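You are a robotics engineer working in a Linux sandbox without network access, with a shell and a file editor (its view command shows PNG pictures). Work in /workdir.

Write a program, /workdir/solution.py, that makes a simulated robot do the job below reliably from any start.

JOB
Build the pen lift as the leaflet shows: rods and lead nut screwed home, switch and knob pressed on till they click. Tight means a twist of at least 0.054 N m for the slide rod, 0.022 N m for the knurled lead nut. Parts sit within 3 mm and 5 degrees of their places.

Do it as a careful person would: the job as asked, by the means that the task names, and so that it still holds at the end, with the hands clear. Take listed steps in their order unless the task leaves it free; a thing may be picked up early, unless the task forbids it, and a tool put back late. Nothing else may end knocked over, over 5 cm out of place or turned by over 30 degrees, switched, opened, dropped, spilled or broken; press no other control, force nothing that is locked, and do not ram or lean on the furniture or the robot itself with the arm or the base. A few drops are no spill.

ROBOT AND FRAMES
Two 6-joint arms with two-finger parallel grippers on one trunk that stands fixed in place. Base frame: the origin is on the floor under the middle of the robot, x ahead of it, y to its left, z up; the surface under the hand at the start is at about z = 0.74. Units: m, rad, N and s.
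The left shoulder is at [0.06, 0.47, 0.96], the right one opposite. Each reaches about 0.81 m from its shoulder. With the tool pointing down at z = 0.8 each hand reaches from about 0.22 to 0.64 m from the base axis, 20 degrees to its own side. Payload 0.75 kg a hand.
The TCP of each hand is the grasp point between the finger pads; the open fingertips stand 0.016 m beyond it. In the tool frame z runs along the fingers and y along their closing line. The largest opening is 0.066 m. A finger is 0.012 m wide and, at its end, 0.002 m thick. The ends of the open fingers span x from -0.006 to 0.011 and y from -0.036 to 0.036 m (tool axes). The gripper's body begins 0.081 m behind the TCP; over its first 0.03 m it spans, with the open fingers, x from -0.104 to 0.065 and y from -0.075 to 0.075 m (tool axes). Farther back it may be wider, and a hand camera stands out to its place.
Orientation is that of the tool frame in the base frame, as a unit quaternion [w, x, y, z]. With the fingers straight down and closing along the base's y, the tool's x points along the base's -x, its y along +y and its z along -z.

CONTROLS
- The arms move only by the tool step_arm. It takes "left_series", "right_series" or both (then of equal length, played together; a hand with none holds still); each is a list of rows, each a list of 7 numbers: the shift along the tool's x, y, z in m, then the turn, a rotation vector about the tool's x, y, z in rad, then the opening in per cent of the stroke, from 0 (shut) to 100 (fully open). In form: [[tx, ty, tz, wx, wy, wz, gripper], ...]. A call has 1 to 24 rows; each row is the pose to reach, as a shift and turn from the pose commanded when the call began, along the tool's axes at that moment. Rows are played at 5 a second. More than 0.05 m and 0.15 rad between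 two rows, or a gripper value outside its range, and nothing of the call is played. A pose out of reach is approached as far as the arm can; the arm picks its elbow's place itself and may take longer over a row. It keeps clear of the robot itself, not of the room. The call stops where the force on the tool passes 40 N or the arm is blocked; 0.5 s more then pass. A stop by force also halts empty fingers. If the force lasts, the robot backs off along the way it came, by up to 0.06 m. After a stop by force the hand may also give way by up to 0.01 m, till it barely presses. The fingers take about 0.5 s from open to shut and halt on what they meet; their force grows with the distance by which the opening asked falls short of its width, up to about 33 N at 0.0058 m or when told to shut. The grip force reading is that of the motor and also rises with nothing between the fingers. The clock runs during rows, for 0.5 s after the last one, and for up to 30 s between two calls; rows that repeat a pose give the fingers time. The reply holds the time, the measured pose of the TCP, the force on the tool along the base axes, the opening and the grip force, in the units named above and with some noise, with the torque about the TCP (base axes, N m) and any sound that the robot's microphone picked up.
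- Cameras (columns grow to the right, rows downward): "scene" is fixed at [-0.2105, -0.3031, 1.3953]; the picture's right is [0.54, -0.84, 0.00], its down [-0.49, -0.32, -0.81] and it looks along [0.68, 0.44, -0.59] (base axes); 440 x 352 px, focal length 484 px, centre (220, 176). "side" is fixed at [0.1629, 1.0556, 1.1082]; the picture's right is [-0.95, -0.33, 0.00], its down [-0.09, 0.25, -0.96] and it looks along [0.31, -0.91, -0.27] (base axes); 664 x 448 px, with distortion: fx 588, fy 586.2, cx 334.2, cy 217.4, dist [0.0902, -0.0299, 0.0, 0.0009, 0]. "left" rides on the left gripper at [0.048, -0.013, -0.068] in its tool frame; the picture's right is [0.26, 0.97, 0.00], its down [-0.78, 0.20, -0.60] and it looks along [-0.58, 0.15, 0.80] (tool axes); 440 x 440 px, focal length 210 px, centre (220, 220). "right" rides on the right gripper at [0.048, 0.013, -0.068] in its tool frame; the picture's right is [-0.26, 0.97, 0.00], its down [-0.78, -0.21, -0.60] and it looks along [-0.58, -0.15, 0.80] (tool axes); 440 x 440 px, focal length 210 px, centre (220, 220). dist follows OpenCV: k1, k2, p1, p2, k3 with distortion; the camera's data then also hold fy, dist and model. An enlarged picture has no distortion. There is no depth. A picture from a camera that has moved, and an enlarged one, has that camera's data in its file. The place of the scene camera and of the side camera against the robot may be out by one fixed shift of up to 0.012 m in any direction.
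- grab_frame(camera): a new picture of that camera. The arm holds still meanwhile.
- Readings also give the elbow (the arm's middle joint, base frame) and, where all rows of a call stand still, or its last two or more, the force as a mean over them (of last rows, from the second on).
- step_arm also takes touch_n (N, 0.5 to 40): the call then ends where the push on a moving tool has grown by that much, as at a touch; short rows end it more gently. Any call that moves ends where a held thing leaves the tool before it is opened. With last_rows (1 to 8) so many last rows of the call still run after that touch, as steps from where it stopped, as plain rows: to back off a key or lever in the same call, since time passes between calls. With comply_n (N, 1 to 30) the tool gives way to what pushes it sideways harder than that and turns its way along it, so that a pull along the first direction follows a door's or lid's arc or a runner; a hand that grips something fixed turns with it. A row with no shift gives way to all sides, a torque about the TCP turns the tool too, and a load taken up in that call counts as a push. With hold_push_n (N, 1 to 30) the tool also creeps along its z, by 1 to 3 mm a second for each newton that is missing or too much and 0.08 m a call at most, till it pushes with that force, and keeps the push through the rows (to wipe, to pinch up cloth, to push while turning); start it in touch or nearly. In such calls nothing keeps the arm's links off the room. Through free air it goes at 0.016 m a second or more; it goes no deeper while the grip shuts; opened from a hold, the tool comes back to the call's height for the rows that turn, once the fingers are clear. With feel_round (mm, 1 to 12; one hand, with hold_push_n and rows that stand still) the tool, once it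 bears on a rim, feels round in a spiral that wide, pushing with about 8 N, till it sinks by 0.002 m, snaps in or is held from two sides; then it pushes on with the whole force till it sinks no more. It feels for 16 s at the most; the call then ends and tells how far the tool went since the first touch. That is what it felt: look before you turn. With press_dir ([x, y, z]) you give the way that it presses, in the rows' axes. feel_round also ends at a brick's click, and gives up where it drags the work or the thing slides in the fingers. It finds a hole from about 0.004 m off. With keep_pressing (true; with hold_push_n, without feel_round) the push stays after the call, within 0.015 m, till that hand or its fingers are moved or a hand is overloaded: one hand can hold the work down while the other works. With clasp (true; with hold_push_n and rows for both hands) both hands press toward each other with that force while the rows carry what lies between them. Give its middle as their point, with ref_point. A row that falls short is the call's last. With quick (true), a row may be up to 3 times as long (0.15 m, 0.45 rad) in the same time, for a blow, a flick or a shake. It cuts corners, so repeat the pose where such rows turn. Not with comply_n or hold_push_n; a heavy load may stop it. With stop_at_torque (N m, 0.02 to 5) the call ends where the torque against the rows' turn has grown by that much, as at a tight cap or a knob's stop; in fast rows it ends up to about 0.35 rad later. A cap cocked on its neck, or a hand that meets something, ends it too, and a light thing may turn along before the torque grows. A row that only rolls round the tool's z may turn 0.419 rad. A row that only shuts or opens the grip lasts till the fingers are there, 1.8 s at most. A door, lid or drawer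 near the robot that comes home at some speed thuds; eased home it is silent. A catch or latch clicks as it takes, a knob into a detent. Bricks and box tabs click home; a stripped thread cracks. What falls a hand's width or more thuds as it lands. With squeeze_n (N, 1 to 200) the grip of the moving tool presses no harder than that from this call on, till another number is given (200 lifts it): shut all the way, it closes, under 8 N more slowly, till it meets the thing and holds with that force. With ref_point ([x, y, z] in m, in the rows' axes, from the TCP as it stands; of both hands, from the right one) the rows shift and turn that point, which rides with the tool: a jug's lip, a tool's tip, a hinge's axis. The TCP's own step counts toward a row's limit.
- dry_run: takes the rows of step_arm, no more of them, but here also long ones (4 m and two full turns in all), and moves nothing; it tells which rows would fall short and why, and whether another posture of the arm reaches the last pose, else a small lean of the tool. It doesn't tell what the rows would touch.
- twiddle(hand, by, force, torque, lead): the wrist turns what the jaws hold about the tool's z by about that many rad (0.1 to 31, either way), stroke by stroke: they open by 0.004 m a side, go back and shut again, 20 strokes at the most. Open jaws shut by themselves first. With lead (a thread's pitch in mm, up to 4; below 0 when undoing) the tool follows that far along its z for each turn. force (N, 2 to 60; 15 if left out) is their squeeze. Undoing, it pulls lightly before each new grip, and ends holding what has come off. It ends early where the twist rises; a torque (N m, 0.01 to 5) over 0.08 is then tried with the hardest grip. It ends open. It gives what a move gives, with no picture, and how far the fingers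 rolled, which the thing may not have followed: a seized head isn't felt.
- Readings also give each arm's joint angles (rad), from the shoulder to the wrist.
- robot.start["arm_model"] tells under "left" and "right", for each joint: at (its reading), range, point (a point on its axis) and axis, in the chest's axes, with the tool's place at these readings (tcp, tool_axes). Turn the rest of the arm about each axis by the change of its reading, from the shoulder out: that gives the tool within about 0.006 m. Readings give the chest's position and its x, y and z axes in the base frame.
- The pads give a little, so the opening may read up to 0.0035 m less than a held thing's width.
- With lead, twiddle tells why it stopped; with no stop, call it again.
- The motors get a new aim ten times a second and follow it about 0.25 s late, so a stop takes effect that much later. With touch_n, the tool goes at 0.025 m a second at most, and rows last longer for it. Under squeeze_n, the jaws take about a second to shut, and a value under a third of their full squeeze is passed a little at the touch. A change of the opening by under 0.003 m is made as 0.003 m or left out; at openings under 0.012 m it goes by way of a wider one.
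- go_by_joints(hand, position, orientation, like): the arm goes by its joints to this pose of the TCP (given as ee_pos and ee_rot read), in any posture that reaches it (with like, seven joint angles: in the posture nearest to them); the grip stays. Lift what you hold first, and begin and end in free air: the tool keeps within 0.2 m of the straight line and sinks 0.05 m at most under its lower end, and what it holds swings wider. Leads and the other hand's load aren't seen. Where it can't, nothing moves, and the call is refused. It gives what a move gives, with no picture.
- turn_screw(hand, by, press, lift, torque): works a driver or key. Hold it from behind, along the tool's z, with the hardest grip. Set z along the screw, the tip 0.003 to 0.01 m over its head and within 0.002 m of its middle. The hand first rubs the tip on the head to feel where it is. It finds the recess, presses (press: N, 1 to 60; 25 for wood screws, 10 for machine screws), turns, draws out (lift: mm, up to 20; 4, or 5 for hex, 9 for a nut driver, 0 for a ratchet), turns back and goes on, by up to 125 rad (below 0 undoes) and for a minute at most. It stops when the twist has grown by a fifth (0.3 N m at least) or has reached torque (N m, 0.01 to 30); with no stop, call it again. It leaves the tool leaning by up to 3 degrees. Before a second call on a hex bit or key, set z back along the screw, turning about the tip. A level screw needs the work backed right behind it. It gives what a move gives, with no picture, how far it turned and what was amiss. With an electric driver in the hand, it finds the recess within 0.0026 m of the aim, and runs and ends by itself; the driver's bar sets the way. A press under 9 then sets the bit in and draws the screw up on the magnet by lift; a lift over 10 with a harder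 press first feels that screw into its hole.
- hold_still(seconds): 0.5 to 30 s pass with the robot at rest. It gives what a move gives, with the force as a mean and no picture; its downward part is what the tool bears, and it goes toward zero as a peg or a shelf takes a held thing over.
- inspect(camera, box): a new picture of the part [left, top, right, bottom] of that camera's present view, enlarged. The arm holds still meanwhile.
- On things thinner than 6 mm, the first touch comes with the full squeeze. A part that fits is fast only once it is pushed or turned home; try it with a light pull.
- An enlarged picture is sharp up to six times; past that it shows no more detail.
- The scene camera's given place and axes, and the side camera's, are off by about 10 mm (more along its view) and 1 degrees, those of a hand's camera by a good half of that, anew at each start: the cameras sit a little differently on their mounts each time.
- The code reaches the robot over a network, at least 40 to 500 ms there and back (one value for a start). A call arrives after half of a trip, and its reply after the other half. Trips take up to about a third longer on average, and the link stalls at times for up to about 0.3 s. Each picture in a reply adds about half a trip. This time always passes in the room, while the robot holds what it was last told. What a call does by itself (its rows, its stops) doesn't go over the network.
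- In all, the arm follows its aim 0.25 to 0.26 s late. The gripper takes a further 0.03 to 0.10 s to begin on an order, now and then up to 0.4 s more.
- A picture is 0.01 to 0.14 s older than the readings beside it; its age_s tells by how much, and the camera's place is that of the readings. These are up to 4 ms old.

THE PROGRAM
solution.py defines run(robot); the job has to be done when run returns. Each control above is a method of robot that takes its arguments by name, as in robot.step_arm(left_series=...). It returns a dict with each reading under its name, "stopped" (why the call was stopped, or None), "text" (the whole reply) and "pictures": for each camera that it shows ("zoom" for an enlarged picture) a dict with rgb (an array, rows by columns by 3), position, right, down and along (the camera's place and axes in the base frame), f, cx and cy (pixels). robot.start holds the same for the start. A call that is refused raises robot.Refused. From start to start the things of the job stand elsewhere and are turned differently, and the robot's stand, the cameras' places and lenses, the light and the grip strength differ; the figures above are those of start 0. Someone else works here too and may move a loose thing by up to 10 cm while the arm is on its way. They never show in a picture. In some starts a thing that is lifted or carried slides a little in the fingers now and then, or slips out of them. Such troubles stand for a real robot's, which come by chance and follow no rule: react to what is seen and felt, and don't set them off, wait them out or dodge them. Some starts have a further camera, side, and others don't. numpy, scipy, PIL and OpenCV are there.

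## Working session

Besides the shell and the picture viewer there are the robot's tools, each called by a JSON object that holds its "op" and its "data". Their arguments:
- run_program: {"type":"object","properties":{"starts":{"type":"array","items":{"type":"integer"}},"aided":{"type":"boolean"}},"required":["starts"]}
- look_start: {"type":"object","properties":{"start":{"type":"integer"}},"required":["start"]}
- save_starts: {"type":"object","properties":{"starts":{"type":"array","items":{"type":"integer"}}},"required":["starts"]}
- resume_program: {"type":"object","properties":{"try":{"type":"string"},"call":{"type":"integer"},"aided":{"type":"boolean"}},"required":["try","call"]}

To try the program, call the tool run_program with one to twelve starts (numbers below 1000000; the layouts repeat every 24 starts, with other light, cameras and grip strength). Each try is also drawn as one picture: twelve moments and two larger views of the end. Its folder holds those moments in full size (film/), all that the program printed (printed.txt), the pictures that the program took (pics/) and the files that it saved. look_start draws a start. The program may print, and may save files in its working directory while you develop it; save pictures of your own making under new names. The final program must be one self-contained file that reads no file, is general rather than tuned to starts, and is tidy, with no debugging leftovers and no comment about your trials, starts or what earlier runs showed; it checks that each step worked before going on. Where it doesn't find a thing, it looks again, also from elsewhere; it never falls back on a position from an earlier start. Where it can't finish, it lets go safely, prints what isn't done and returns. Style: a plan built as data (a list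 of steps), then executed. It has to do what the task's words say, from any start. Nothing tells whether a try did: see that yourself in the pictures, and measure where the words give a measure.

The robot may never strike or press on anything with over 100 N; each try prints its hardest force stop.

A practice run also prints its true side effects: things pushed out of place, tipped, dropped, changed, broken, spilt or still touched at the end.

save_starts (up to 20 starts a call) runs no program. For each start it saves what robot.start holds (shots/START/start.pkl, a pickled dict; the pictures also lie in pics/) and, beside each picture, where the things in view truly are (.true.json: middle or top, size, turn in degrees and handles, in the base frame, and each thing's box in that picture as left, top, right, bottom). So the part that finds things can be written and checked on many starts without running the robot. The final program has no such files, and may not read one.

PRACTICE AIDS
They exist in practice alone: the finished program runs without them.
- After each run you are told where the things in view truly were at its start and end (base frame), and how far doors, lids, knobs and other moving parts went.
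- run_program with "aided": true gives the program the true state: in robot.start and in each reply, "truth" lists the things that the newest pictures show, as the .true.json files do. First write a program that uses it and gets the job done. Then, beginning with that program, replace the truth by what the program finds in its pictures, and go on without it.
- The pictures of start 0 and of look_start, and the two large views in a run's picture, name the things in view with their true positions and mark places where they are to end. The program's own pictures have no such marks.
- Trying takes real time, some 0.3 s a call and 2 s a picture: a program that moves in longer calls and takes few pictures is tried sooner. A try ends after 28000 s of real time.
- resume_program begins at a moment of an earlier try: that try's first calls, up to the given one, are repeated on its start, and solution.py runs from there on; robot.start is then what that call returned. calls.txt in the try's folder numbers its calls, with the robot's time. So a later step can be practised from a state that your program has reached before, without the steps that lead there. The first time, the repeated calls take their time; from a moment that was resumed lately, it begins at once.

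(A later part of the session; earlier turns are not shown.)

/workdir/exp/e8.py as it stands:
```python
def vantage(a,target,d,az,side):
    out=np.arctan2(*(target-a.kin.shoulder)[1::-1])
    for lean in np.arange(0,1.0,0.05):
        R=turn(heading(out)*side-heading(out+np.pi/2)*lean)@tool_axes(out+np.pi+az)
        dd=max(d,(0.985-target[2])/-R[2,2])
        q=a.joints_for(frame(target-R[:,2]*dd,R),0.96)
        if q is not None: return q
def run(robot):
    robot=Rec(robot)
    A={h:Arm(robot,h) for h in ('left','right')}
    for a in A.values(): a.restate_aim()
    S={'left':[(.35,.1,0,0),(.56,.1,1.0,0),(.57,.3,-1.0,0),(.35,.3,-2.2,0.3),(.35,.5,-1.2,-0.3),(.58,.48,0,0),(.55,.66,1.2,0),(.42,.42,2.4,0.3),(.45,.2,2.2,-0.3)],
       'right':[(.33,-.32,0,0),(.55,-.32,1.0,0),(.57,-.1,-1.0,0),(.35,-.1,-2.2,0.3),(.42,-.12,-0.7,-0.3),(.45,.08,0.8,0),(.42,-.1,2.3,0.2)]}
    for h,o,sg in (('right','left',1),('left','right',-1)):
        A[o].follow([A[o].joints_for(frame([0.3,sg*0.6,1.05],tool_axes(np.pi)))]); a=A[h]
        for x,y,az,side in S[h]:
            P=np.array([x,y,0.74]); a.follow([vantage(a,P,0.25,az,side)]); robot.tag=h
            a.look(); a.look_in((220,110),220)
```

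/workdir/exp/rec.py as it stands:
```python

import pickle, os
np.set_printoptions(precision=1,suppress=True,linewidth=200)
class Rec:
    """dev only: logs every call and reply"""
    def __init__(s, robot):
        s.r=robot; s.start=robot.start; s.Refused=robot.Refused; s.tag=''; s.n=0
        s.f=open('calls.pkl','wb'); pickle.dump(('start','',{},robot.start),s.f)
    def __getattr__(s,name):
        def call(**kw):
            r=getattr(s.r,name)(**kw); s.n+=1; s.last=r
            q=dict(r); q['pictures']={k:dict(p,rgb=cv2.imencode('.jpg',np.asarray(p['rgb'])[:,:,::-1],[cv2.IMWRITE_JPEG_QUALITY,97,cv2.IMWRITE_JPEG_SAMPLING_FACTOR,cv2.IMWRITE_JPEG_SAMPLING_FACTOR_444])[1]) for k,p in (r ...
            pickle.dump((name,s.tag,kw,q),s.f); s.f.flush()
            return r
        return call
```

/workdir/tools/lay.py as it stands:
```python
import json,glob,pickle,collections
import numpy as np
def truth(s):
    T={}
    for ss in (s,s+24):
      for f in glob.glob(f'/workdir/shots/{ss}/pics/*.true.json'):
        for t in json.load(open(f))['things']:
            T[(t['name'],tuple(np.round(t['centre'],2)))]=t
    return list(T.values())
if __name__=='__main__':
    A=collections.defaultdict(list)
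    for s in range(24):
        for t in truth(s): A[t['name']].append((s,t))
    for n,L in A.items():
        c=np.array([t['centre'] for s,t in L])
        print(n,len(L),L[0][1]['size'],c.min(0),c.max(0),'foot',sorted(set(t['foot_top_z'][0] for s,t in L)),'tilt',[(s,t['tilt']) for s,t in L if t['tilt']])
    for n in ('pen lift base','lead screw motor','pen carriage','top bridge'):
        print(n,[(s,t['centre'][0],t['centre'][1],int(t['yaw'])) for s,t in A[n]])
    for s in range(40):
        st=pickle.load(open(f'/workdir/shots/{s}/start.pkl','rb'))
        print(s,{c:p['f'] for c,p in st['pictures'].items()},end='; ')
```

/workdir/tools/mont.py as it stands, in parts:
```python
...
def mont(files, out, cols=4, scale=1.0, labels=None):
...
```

View /workdir/view/leaf.png

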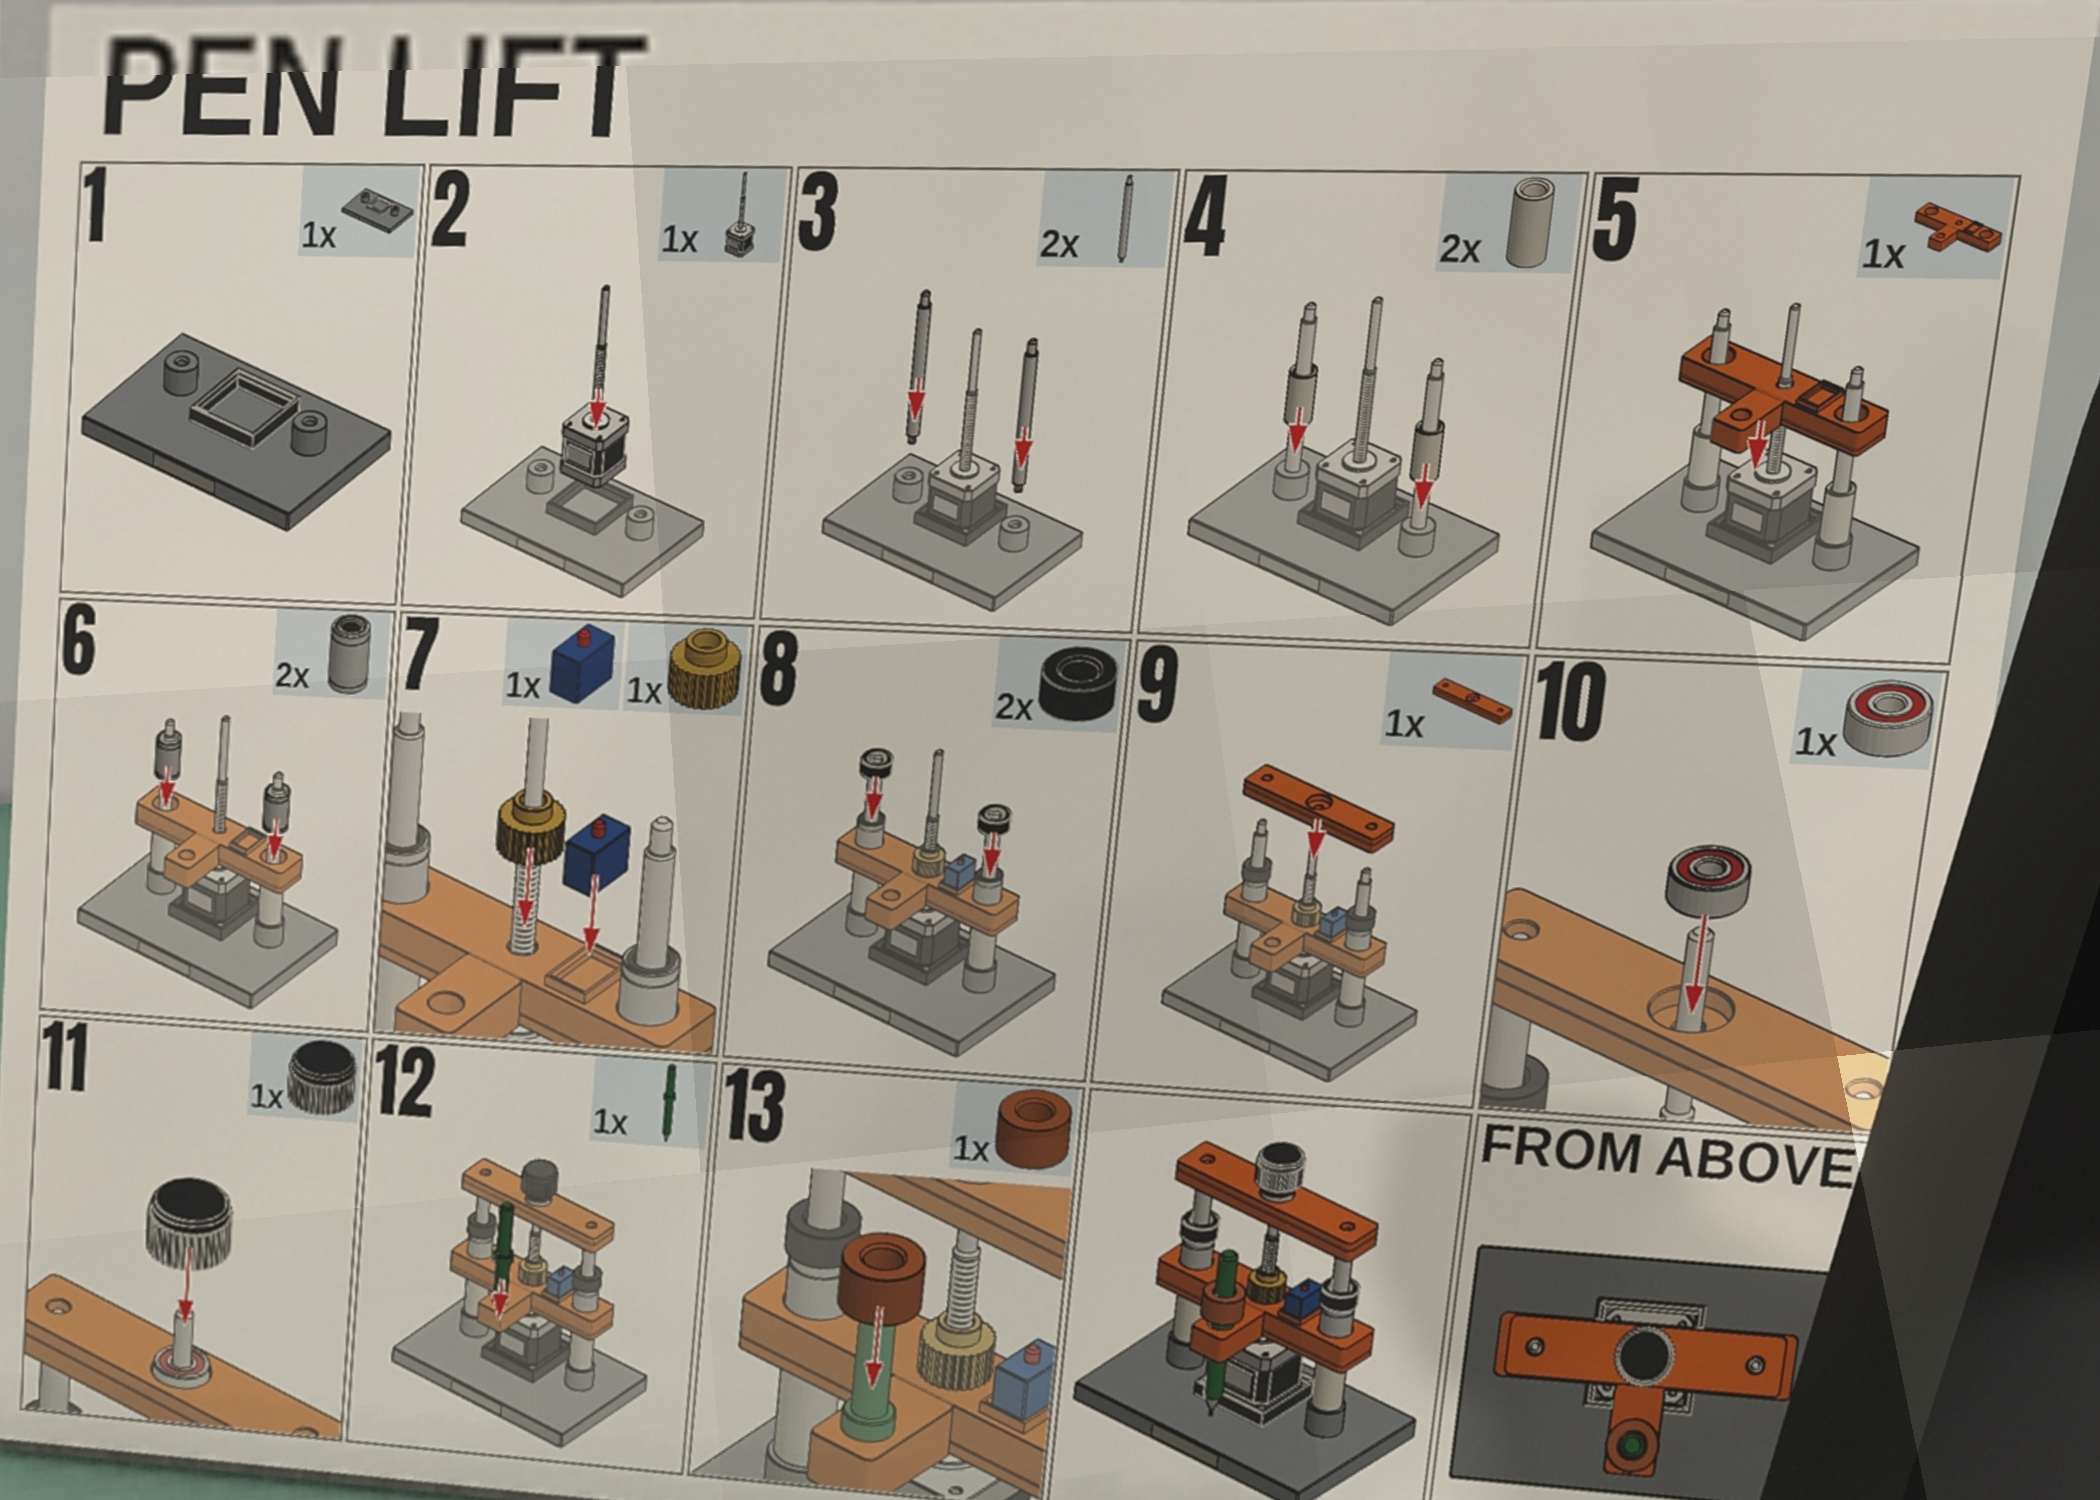

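```bash
cd /workdir; ls runs; ls runs/013_start0 runs/013_start0/* | head -60; python3 -c "
import sys; sys.path.insert(0,'tools')
from lay import truth
for t in truth(0): print(t)
"
```

```text
003_start0
004_start0
005_start0
005_start13
005_start24
005_start48
006_start0
007_start0
007_start24
008_start0
010_start0
011_start0
012_start0
013_start0
013_start1
013_start10
013_start11
013_start2
013_start3
013_start4
013_start5
013_start6
013_start7
013_start8
013_start9
runs/013_start0/calls.pkl
runs/013_start0/calls.txt
runs/013_start0/film.png
runs/013_start0/printed.txt
runs/013_start0/solution.py

runs/013_start0:
calls.pkl
calls.txt
film
film.png
pics
printed.txt
solution.py

runs/013_start0/film:
00_0s.png
01_6s.png
02_18s.png
03_26s.png
04_32s.png
05_37s.png
06_48s.png
07_54s.png
08_63s.png
09_68s.png
10_81s.png
11_86s.png

runs/013_start0/pics:
000_left.json
000_left.png
000_right.json
000_right.png
000_scene.json
000_scene.png
000_side.json
000_side.png
006_right.json
006_right.png
007_zoom.json
007_zoom.png
010_right.json
010_right.png
011_zoom.json
011_zoom.png
013_right.json
013_right.png
015_zoom.json
015_zoom.png
017_right.json
017_right.png
018_zoom.json
018_zoom.png
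021_right.json
021_right.png
022_zoom.json
022_zoom.png
025_right.json
025_right.png
{'name': 'pen lift base', 'centre': [0.507, 0.233, 0.755], 'size': [0.17, 0.11, 0.03], 'yaw': -102.0, 'tilt': 0, 'foot_top_z': [0.74, 0.77], 'box': [176, 161, 265, 228]}
{'name': 'lead screw motor', 'centre': [0.67, 0.546, 0.817], 'size': [0.042, 0.042, 0.154], 'yaw': -27.0, 'tilt': 0, 'foot_top_z': [0.74, 0.894]}
{'name': 'pen carriage', 'centre': [0.373, 0.44, 0.759], 'size': [0.14, 0.071, 0.02], 'yaw': -90.0, 'tilt': 0, 'foot_top_z': [0.749, 0.768], 'box': [296, 145, 366, 188]}
{'name': 'stop sleeve', 'centre': [0.504, 0.496, 0.766], 'size': [0.018, 0.018, 0.034], 'yaw': -147.0, 'tilt': 0, 'foot_top_z': [0.749, 0.783], 'box': [320, 215, 334, 227]}
{'name': 'linear bearing', 'centre': [0.298, -0.144, 0.754], 'size': [0.019, 0.019, 0.029], 'yaw': -13.0, 'tilt': 0, 'foot_top_z': [0.74, 0.769]}
{'name': 'rubber bumper', 'centre': [0.47, 0.058, 0.754], 'size': [0.022, 0.022, 0.01], 'yaw': -90.0, 'tilt': 0, 'foot_top_z': [0.749, 0.759], 'box': [134, 161, 144, 173]}
{'name': 'stop sleeve', 'centre': [0.443, 0.473, 0.766], 'size': [0.018, 0.018, 0.034], 'yaw': -90.0, 'tilt': 0, 'foot_top_z': [0.749, 0.783], 'box': [325, 191, 341, 207]}
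{'name': 'linear bearing', 'centre': [0.409, -0.076, 0.763], 'size': [0.019, 0.019, 0.029], 'yaw': 63.0, 'tilt': 0, 'foot_top_z': [0.749, 0.778], 'box': [42, 110, 65, 127]}
{'name': 'rubber bumper', 'centre': [0.47, 0.0, 0.754], 'size': [0.022, 0.022, 0.01], 'yaw': -90.0, 'tilt': 0, 'foot_top_z': [0.749, 0.759], 'box': [101, 154, 115, 167]}
{'name': 'top bridge', 'centre': [0.406, 0.055, 0.763], 'size': [0.13, 0.028, 0.012], 'yaw': -153.0, 'tilt': 7, 'foot_top_z': [0.749, 0.777], 'box': [106, 92, 159, 170]}
{'name': 'red-sealed bearing', 'centre': [0.47, -0.056, 0.758], 'size': [0.019, 0.019, 0.008], 'yaw': -90.0, 'tilt': 0, 'foot_top_z': [0.754, 0.762], 'box': [68, 149, 81, 161]}
{'name': 'plotter pen', 'centre': [0.447, 0.386, 0.803], 'size': [0.016, 0.016, 0.108], 'yaw': -90.0, 'tilt': 0, 'foot_top_z': [0.749, 0.857], 'box': [297, 196, 313, 215]}
{'name': 'copper pen weight', 'centre': [0.609, 0.165, 0.747], 'size': [0.025, 0.025, 0.015], 'yaw': -172.0, 'tilt': 0, 'foot_top_z': [0.74, 0.755], 'box': [178, 221, 189, 232]}
{'name': 'slide rod', 'centre': [0.511, 0.453, 0.81], 'size': [0.01, 0.01, 0.123], 'yaw': -90.0, 'tilt': 0, 'foot_top_z': [0.749, 0.872]}
{'name': 'slide rod', 'centre': [0.511, 0.388, 0.81], 'size': [0.01, 0.01, 0.123], 'yaw': -90.0, 'tilt': 0, 'foot_top_z': [0.749, 0.872]}
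{'name': 'knurled lead nut', 'centre': [0.272, -0.073, 0.748], 'size': [0.022, 0.022, 0.016], 'yaw': 53.0, 'tilt': 0, 'foot_top_z': [0.74, 0.756], 'box': [28, 0, 52, 20]}
```

{"op": "look_start", "data": {"start": 0}}

```text
clock: 0.0
left_ee_pos: [0.3657, 0.2031, 1.004]
left_ee_rot: [-0.004, 0.0, 1.0, 0.003]
left_ft_force: [-0.4, 0.3, -0.8]
left_torque: [0.02, -0.04, -0.02]
left_gripper_width: 0.0659
left_finger_force: 0.0
left_joint angles: [0.717, 0.175, 0.0, 1.534, 0.0, 1.443, 0.717]
left_elbow: [0.1429, 0.3972, 1.245]
right_ee_pos: [0.3454, -0.0785, 0.992]
right_ee_rot: [-0.004, -0.001, 1.0, -0.006]
right_ft_force: [0.2, -0.1, -0.6]
right_torque: [0.01, 0.0, -0.03]
right_gripper_width: 0.0659
right_finger_force: 0.0
right_joint angles: [0.941, 0.464, 0.0, 1.138, 0.002, 1.553, 0.939]
right_elbow: [0.1701, -0.3178, 1.202]
chest position: [-0.0001, 0.0, 0.9598]
chest axes: [[1.0, 0.0, 0.0], [0.0, 1.0, 0.0], [0.0, 0.0, 1.0]]
pictures: runs/014_start0/pics/000_scene.png, runs/014_start0/pics/000_right.png, runs/014_start0/pics/000_left.png, runs/014_start0/pics/000_side.png
```

```bash
cd /workdir && rm -f view/m.png && python3 -c "
import sys; sys.path.insert(0,'tools')
from mont import mont
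import cv2
ims=[cv2.imread(f'runs/014_start0/pics/000_{c}.png') for c in ('scene','side','left','right')]
print([i.shape for i in ims])
mont(ims,'view/m.png',2,1.0,['scene','side','left','right'])
"; cat tools/mont.py tools/dimhead.py tools/dims.py tools/tag.py
```

```text
[(352, 440, 3), (448, 664, 3), (440, 440, 3), (440, 440, 3)]
import sys, cv2, numpy as np
def mont(files, out, cols=4, scale=1.0, labels=None):
    ims=[cv2.imread(f) if isinstance(f,str) else f for f in files]
    ims=[cv2.resize(i,None,fx=scale,fy=scale,interpolation=cv2.INTER_AREA if scale<1 else cv2.INTER_CUBIC) for i in ims]
    h=max(i.shape[0] for i in ims); w=max(i.shape[1] for i in ims)
    rows=(len(ims)+cols-1)//cols
    M=np.zeros((rows*h,cols*w,3),np.uint8)
    for k,i in enumerate(ims):
        r,c=divmod(k,cols); M[r*h:r*h+i.shape[0],c*w:c*w+i.shape[1]]=i
        l=labels[k] if labels else (files[k][-28:] if isinstance(files[k],str) else str(k))
        cv2.putText(M,l,(c*w+3,r*h+12),0,0.4,(0,255,255),1)
    cv2.imwrite(out,M)
if __name__=='__main__':
    mont(sys.argv[4:],sys.argv[1],int(sys.argv[2]),float(sys.argv[3]))
exec(open('/workdir/tools/dev.py').read()); exec(open('/workdir/tools/dims.py').read())
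D=pickle.load(open('runs/006_start0/log.pkl','rb')); L=D['log']
def V(tag,dark=True): return [View(pic(r),campose(pic(r)),darkfree(pic(r)) if dark else None) for r in L if r['tag']==tag]
D5=pickle.load(open('runs/005_start0/log.pkl','rb')); L5=[r for r in D5['log'] if r['tag']=='pic']
ims=[]
def go(make,d,fixed,vs,T,doubt=spread(20,3),show=(0,2),**k):
    st=[coarse(v,make(**d),T,**k) for v in vs]
    st=[Fit([v],make(**d),T,doubt,s,k.get('cell',.6)*3*MM).pose for v,s in zip(vs,st)]
    d,P=optdims(make,d,fixed,vs,[T]*len(vs),doubt,st)
    for i in show: ims.append(draw(vs[i],[(make(**d),P[i])],1.5))
    return d,P
def optdims(make,dims,fixed,views,guesses,doubt,starts=None,sig=(4,3,2,1.5,1.2,1.2),reach=1.0,screens=None,dsig=3.0):
    dims=dict(dims); names=[k for k in dims if k not in fixed]
    poses=list(starts or guesses)
    screens=screens or [()]*len(views)
    for sg in sig:
        sh=make(**dims); alt=[make(**{**dims,k:dims[k]+1e-5}) for k in names]
        S=np.eye(len(names))/dsig**2; b=np.zeros(len(names)); sup=[]; back=[]
        for i,v in enumerate(views):
            f=Fit([v],sh,guesses[i],doubt,poses[i],reach*MM*sg/2,screens[i]); poses[i]=T=f.pose; sup.append(f.support)
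            if f.count==0: continue
            idx,pts,uv,nr=visible_edges(v,sh,T,screens[i]); rows=edge_rows(v,pts,nr,f.pivot)
            eye=apply(inv(T),v.pose[:3,3])
            Jd=np.array([np.sum(rows[:,:3]*(apply(T,a.outline_from(eye)[0][idx])-pts),1)/1e-5 for a in alt]).T
            o,s=v.edges_across(uv,nr,int(2*sg+2)); w=s*np.exp(-.5*(o/sg)**2); j=np.arange(len(w)),w.argmax(1); w=w[j]; o=o[j]
            off=np.r_[f.pivot-apply(guesses[i],sh.points.mean(0)),turn_vector(T[:3,:3]@guesses[i][:3,:3].T)]
            A=rows.T*w@rows+np.diag(1/doubt**2); B=rows.T*w@Jd; gp=rows.T*w@o-off/doubt**2
            S+=Jd.T*w@Jd-B.T@np.linalg.solve(A,B); b+=Jd.T*w@o-B.T@np.linalg.solve(A,gp); back.append((i,A,B,gp,f.pivot))
        x=np.linalg.solve(S,b)
        for i,A,B,gp,pv in back: poses[i]=nudged(poses[i],np.linalg.solve(A,gp-B@x),pv)
        for k,d in zip(names,x): dims[k]+=d
    sd=np.sqrt(np.diag(np.linalg.inv(S)))
    print(' '.join('%s=%.2f(%.2f)'%(k,dims[k],s) for k,s in zip(names,sd)),'sup',np.array(sup))
    return dims,poses
def coarse(v,sh,T,pad=60,cell=0.6,yaws=(0,),scales=(1,)):
    z=v.depth(T[:3,3]); E=EdgeMap(v,z/v.f/(cell*MM),pad); eye=v.pose[:3,3]
    return max((E.slide(sh,frame(eye+(T[:3,3]-eye)*s,turn(EZ*np.radians(y))@T[:3,:3])) for y in yaws for s in scales),key=lambda a:a[0])[1]
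def darkfree(p):
    m=(p['rgb'].max(2)<50).astype(np.uint8); m=cv2.morphologyEx(m,cv2.MORPH_OPEN,np.ones((7,7)))
    n,lab=cv2.connectedComponents(m); b=set(np.r_[lab[0],lab[-1],lab[:,0],lab[:,-1]])-{0}
    return cv2.dilate(np.isin(lab,list(b)).astype(np.uint8),np.ones((9,9)))==0
import sys,pickle
sys.path.insert(0,'/workdir/tools')
from mont import mont
L=pickle.load(open(sys.argv[1]+'/log.pkl','rb'))['log']
S=[(i,r) for i,r in enumerate(L) if r['tag'] in sys.argv[4:] or str(i) in sys.argv[4:]]
mont([list(r['pictures'].values())[0]['rgb'][:,:,::-1].copy() for i,r in S],'view/m.png',int(sys.argv[2]),float(sys.argv[3]),['%d %s'%(i,r['tag']) for i,r in S])
```

View /workdir/view/m.png

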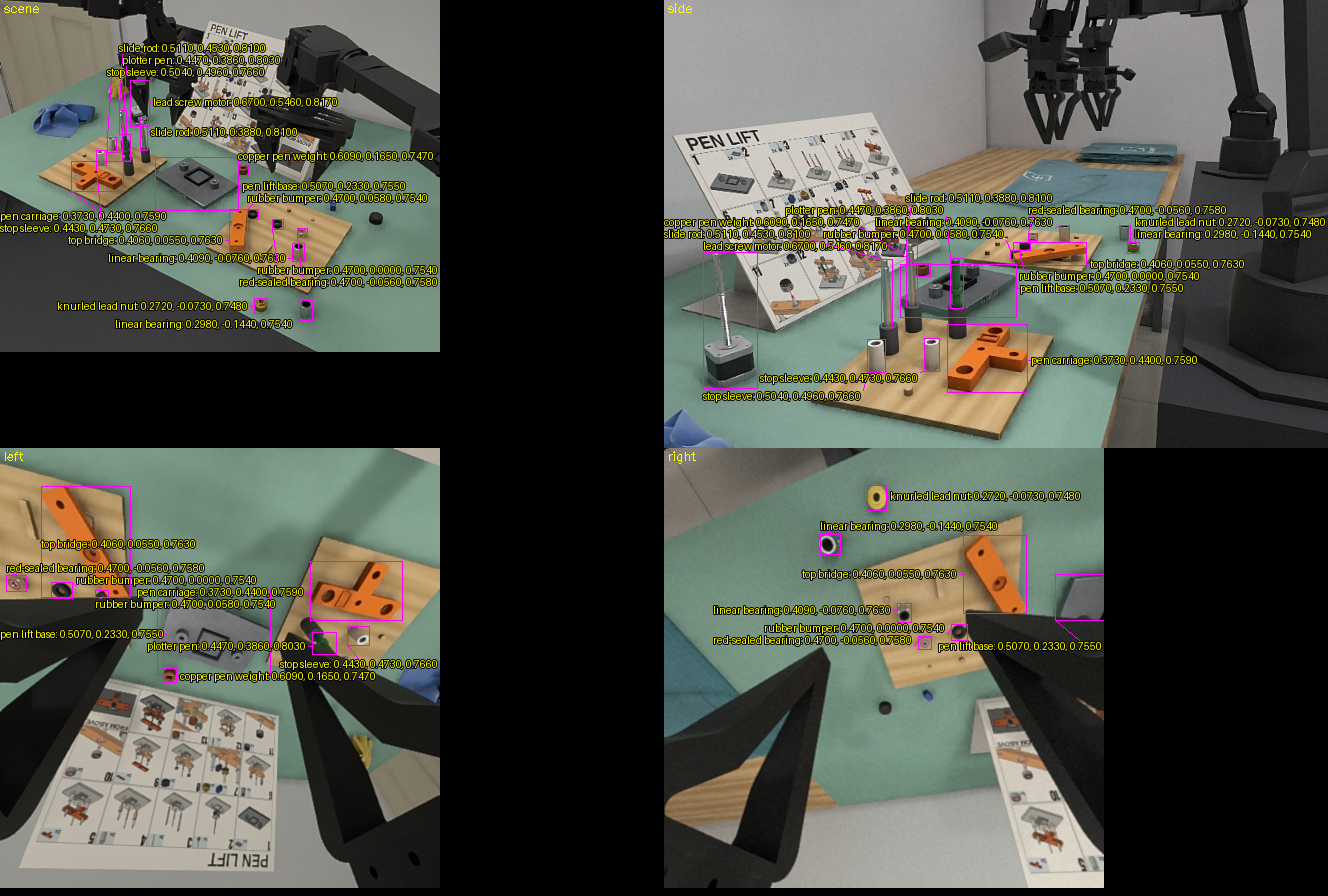

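```bash
cd /workdir && sed -i 's/(.58,.48,0,0),/(.58,.48,0,0),(.68,.52,-0.8,0),/' exp/e8.py && cat src/[a-d]*.py exp/rec.py exp/e8.py > solution.py && sed -i 's/014_start/015_start/' tools/dev.py && python3 tools/tag.py runs/006_start0 1 1 0 >/dev/null; python3 -c "
import pickle,collections
L=pickle.load(open('runs/006_start0/log.pkl','rb'))['log']
d=collections.defaultdict(list)
for i,r in enumerate(L):
    if r.get('pictures'): d[r['tag']].append(i)
print(dict(d))"
```

```text
{'grip': [4, 7, 10, 13], 'gripown': [5, 8, 11, 14], 'wide weight': [18, 21, 24, 27, 30], 'zoom weight': [19, 22, 25, 28, 31], 'wide base': [35, 38, 41, 44, 47], 'zoom base': [36, 39, 42, 45, 48], 'wide carriage': [52, 55, 58, 61, 64], 'zoom carriage': [53, 56, 59, 62, 65], 'wide sleeve': [69, 72, 75, 78, 81], 'zoom sleeve': [70, 73, 76, 79, 82], 'wide plotter': [86, 89, 92, 95, 98], 'zoom plotter': [87, 90, 93, 96, 99], 'wide rod': [103, 106, 109, 112, 115], 'zoom rod': [104, 107, 110, 113, 116], 'wide motor': [120, 123, 126, 129, 132], 'zoom motor': [121, 124, 127, 130, 133], 'wide bridge': [138, 141, 144, 147, 150], 'zoom bridge': [139, 142, 145, 148, 151], 'wide bumper': [155, 158, 161, 164, 167], 'zoom bumper': [156, 159, 162, 165, 168], 'wide red-': [172, 175, 178, 181, 184], 'zoom red-': [173, 176, 179, 182, 185], 'wide linear': [189, 192, 195, 198, 201], 'zoom linear': [190, 193, 196, 199, 202], 'wide nut': [206, 209, 212, 215, 218], 'zoom nut': [207, 210, 213, 216, 219], 'wide switch': [223, 226, 229, 232, 235], 'zoom switch': [224, 227, 230, 233, 236], 'wide knob': [240, 243, 246, 249, 252], 'zoom knob': [241, 244, 247, 250, 253]}Traceback (most recent call last):
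  File "/workdir/tools/tag.py", line 6, in <module>
    mont([list(r['pictures'].values())[0]['rgb'][:,:,::-1].copy() for i,r in S],'view/m.png',int(sys.argv[2]),float(sys.argv[3]),['%d %s'%(i,r['tag']) for i,r in S])
          ~~~~~~~~~~~~~~~~~~~~~~~~~~~~^^^
IndexError: list index out of range
```

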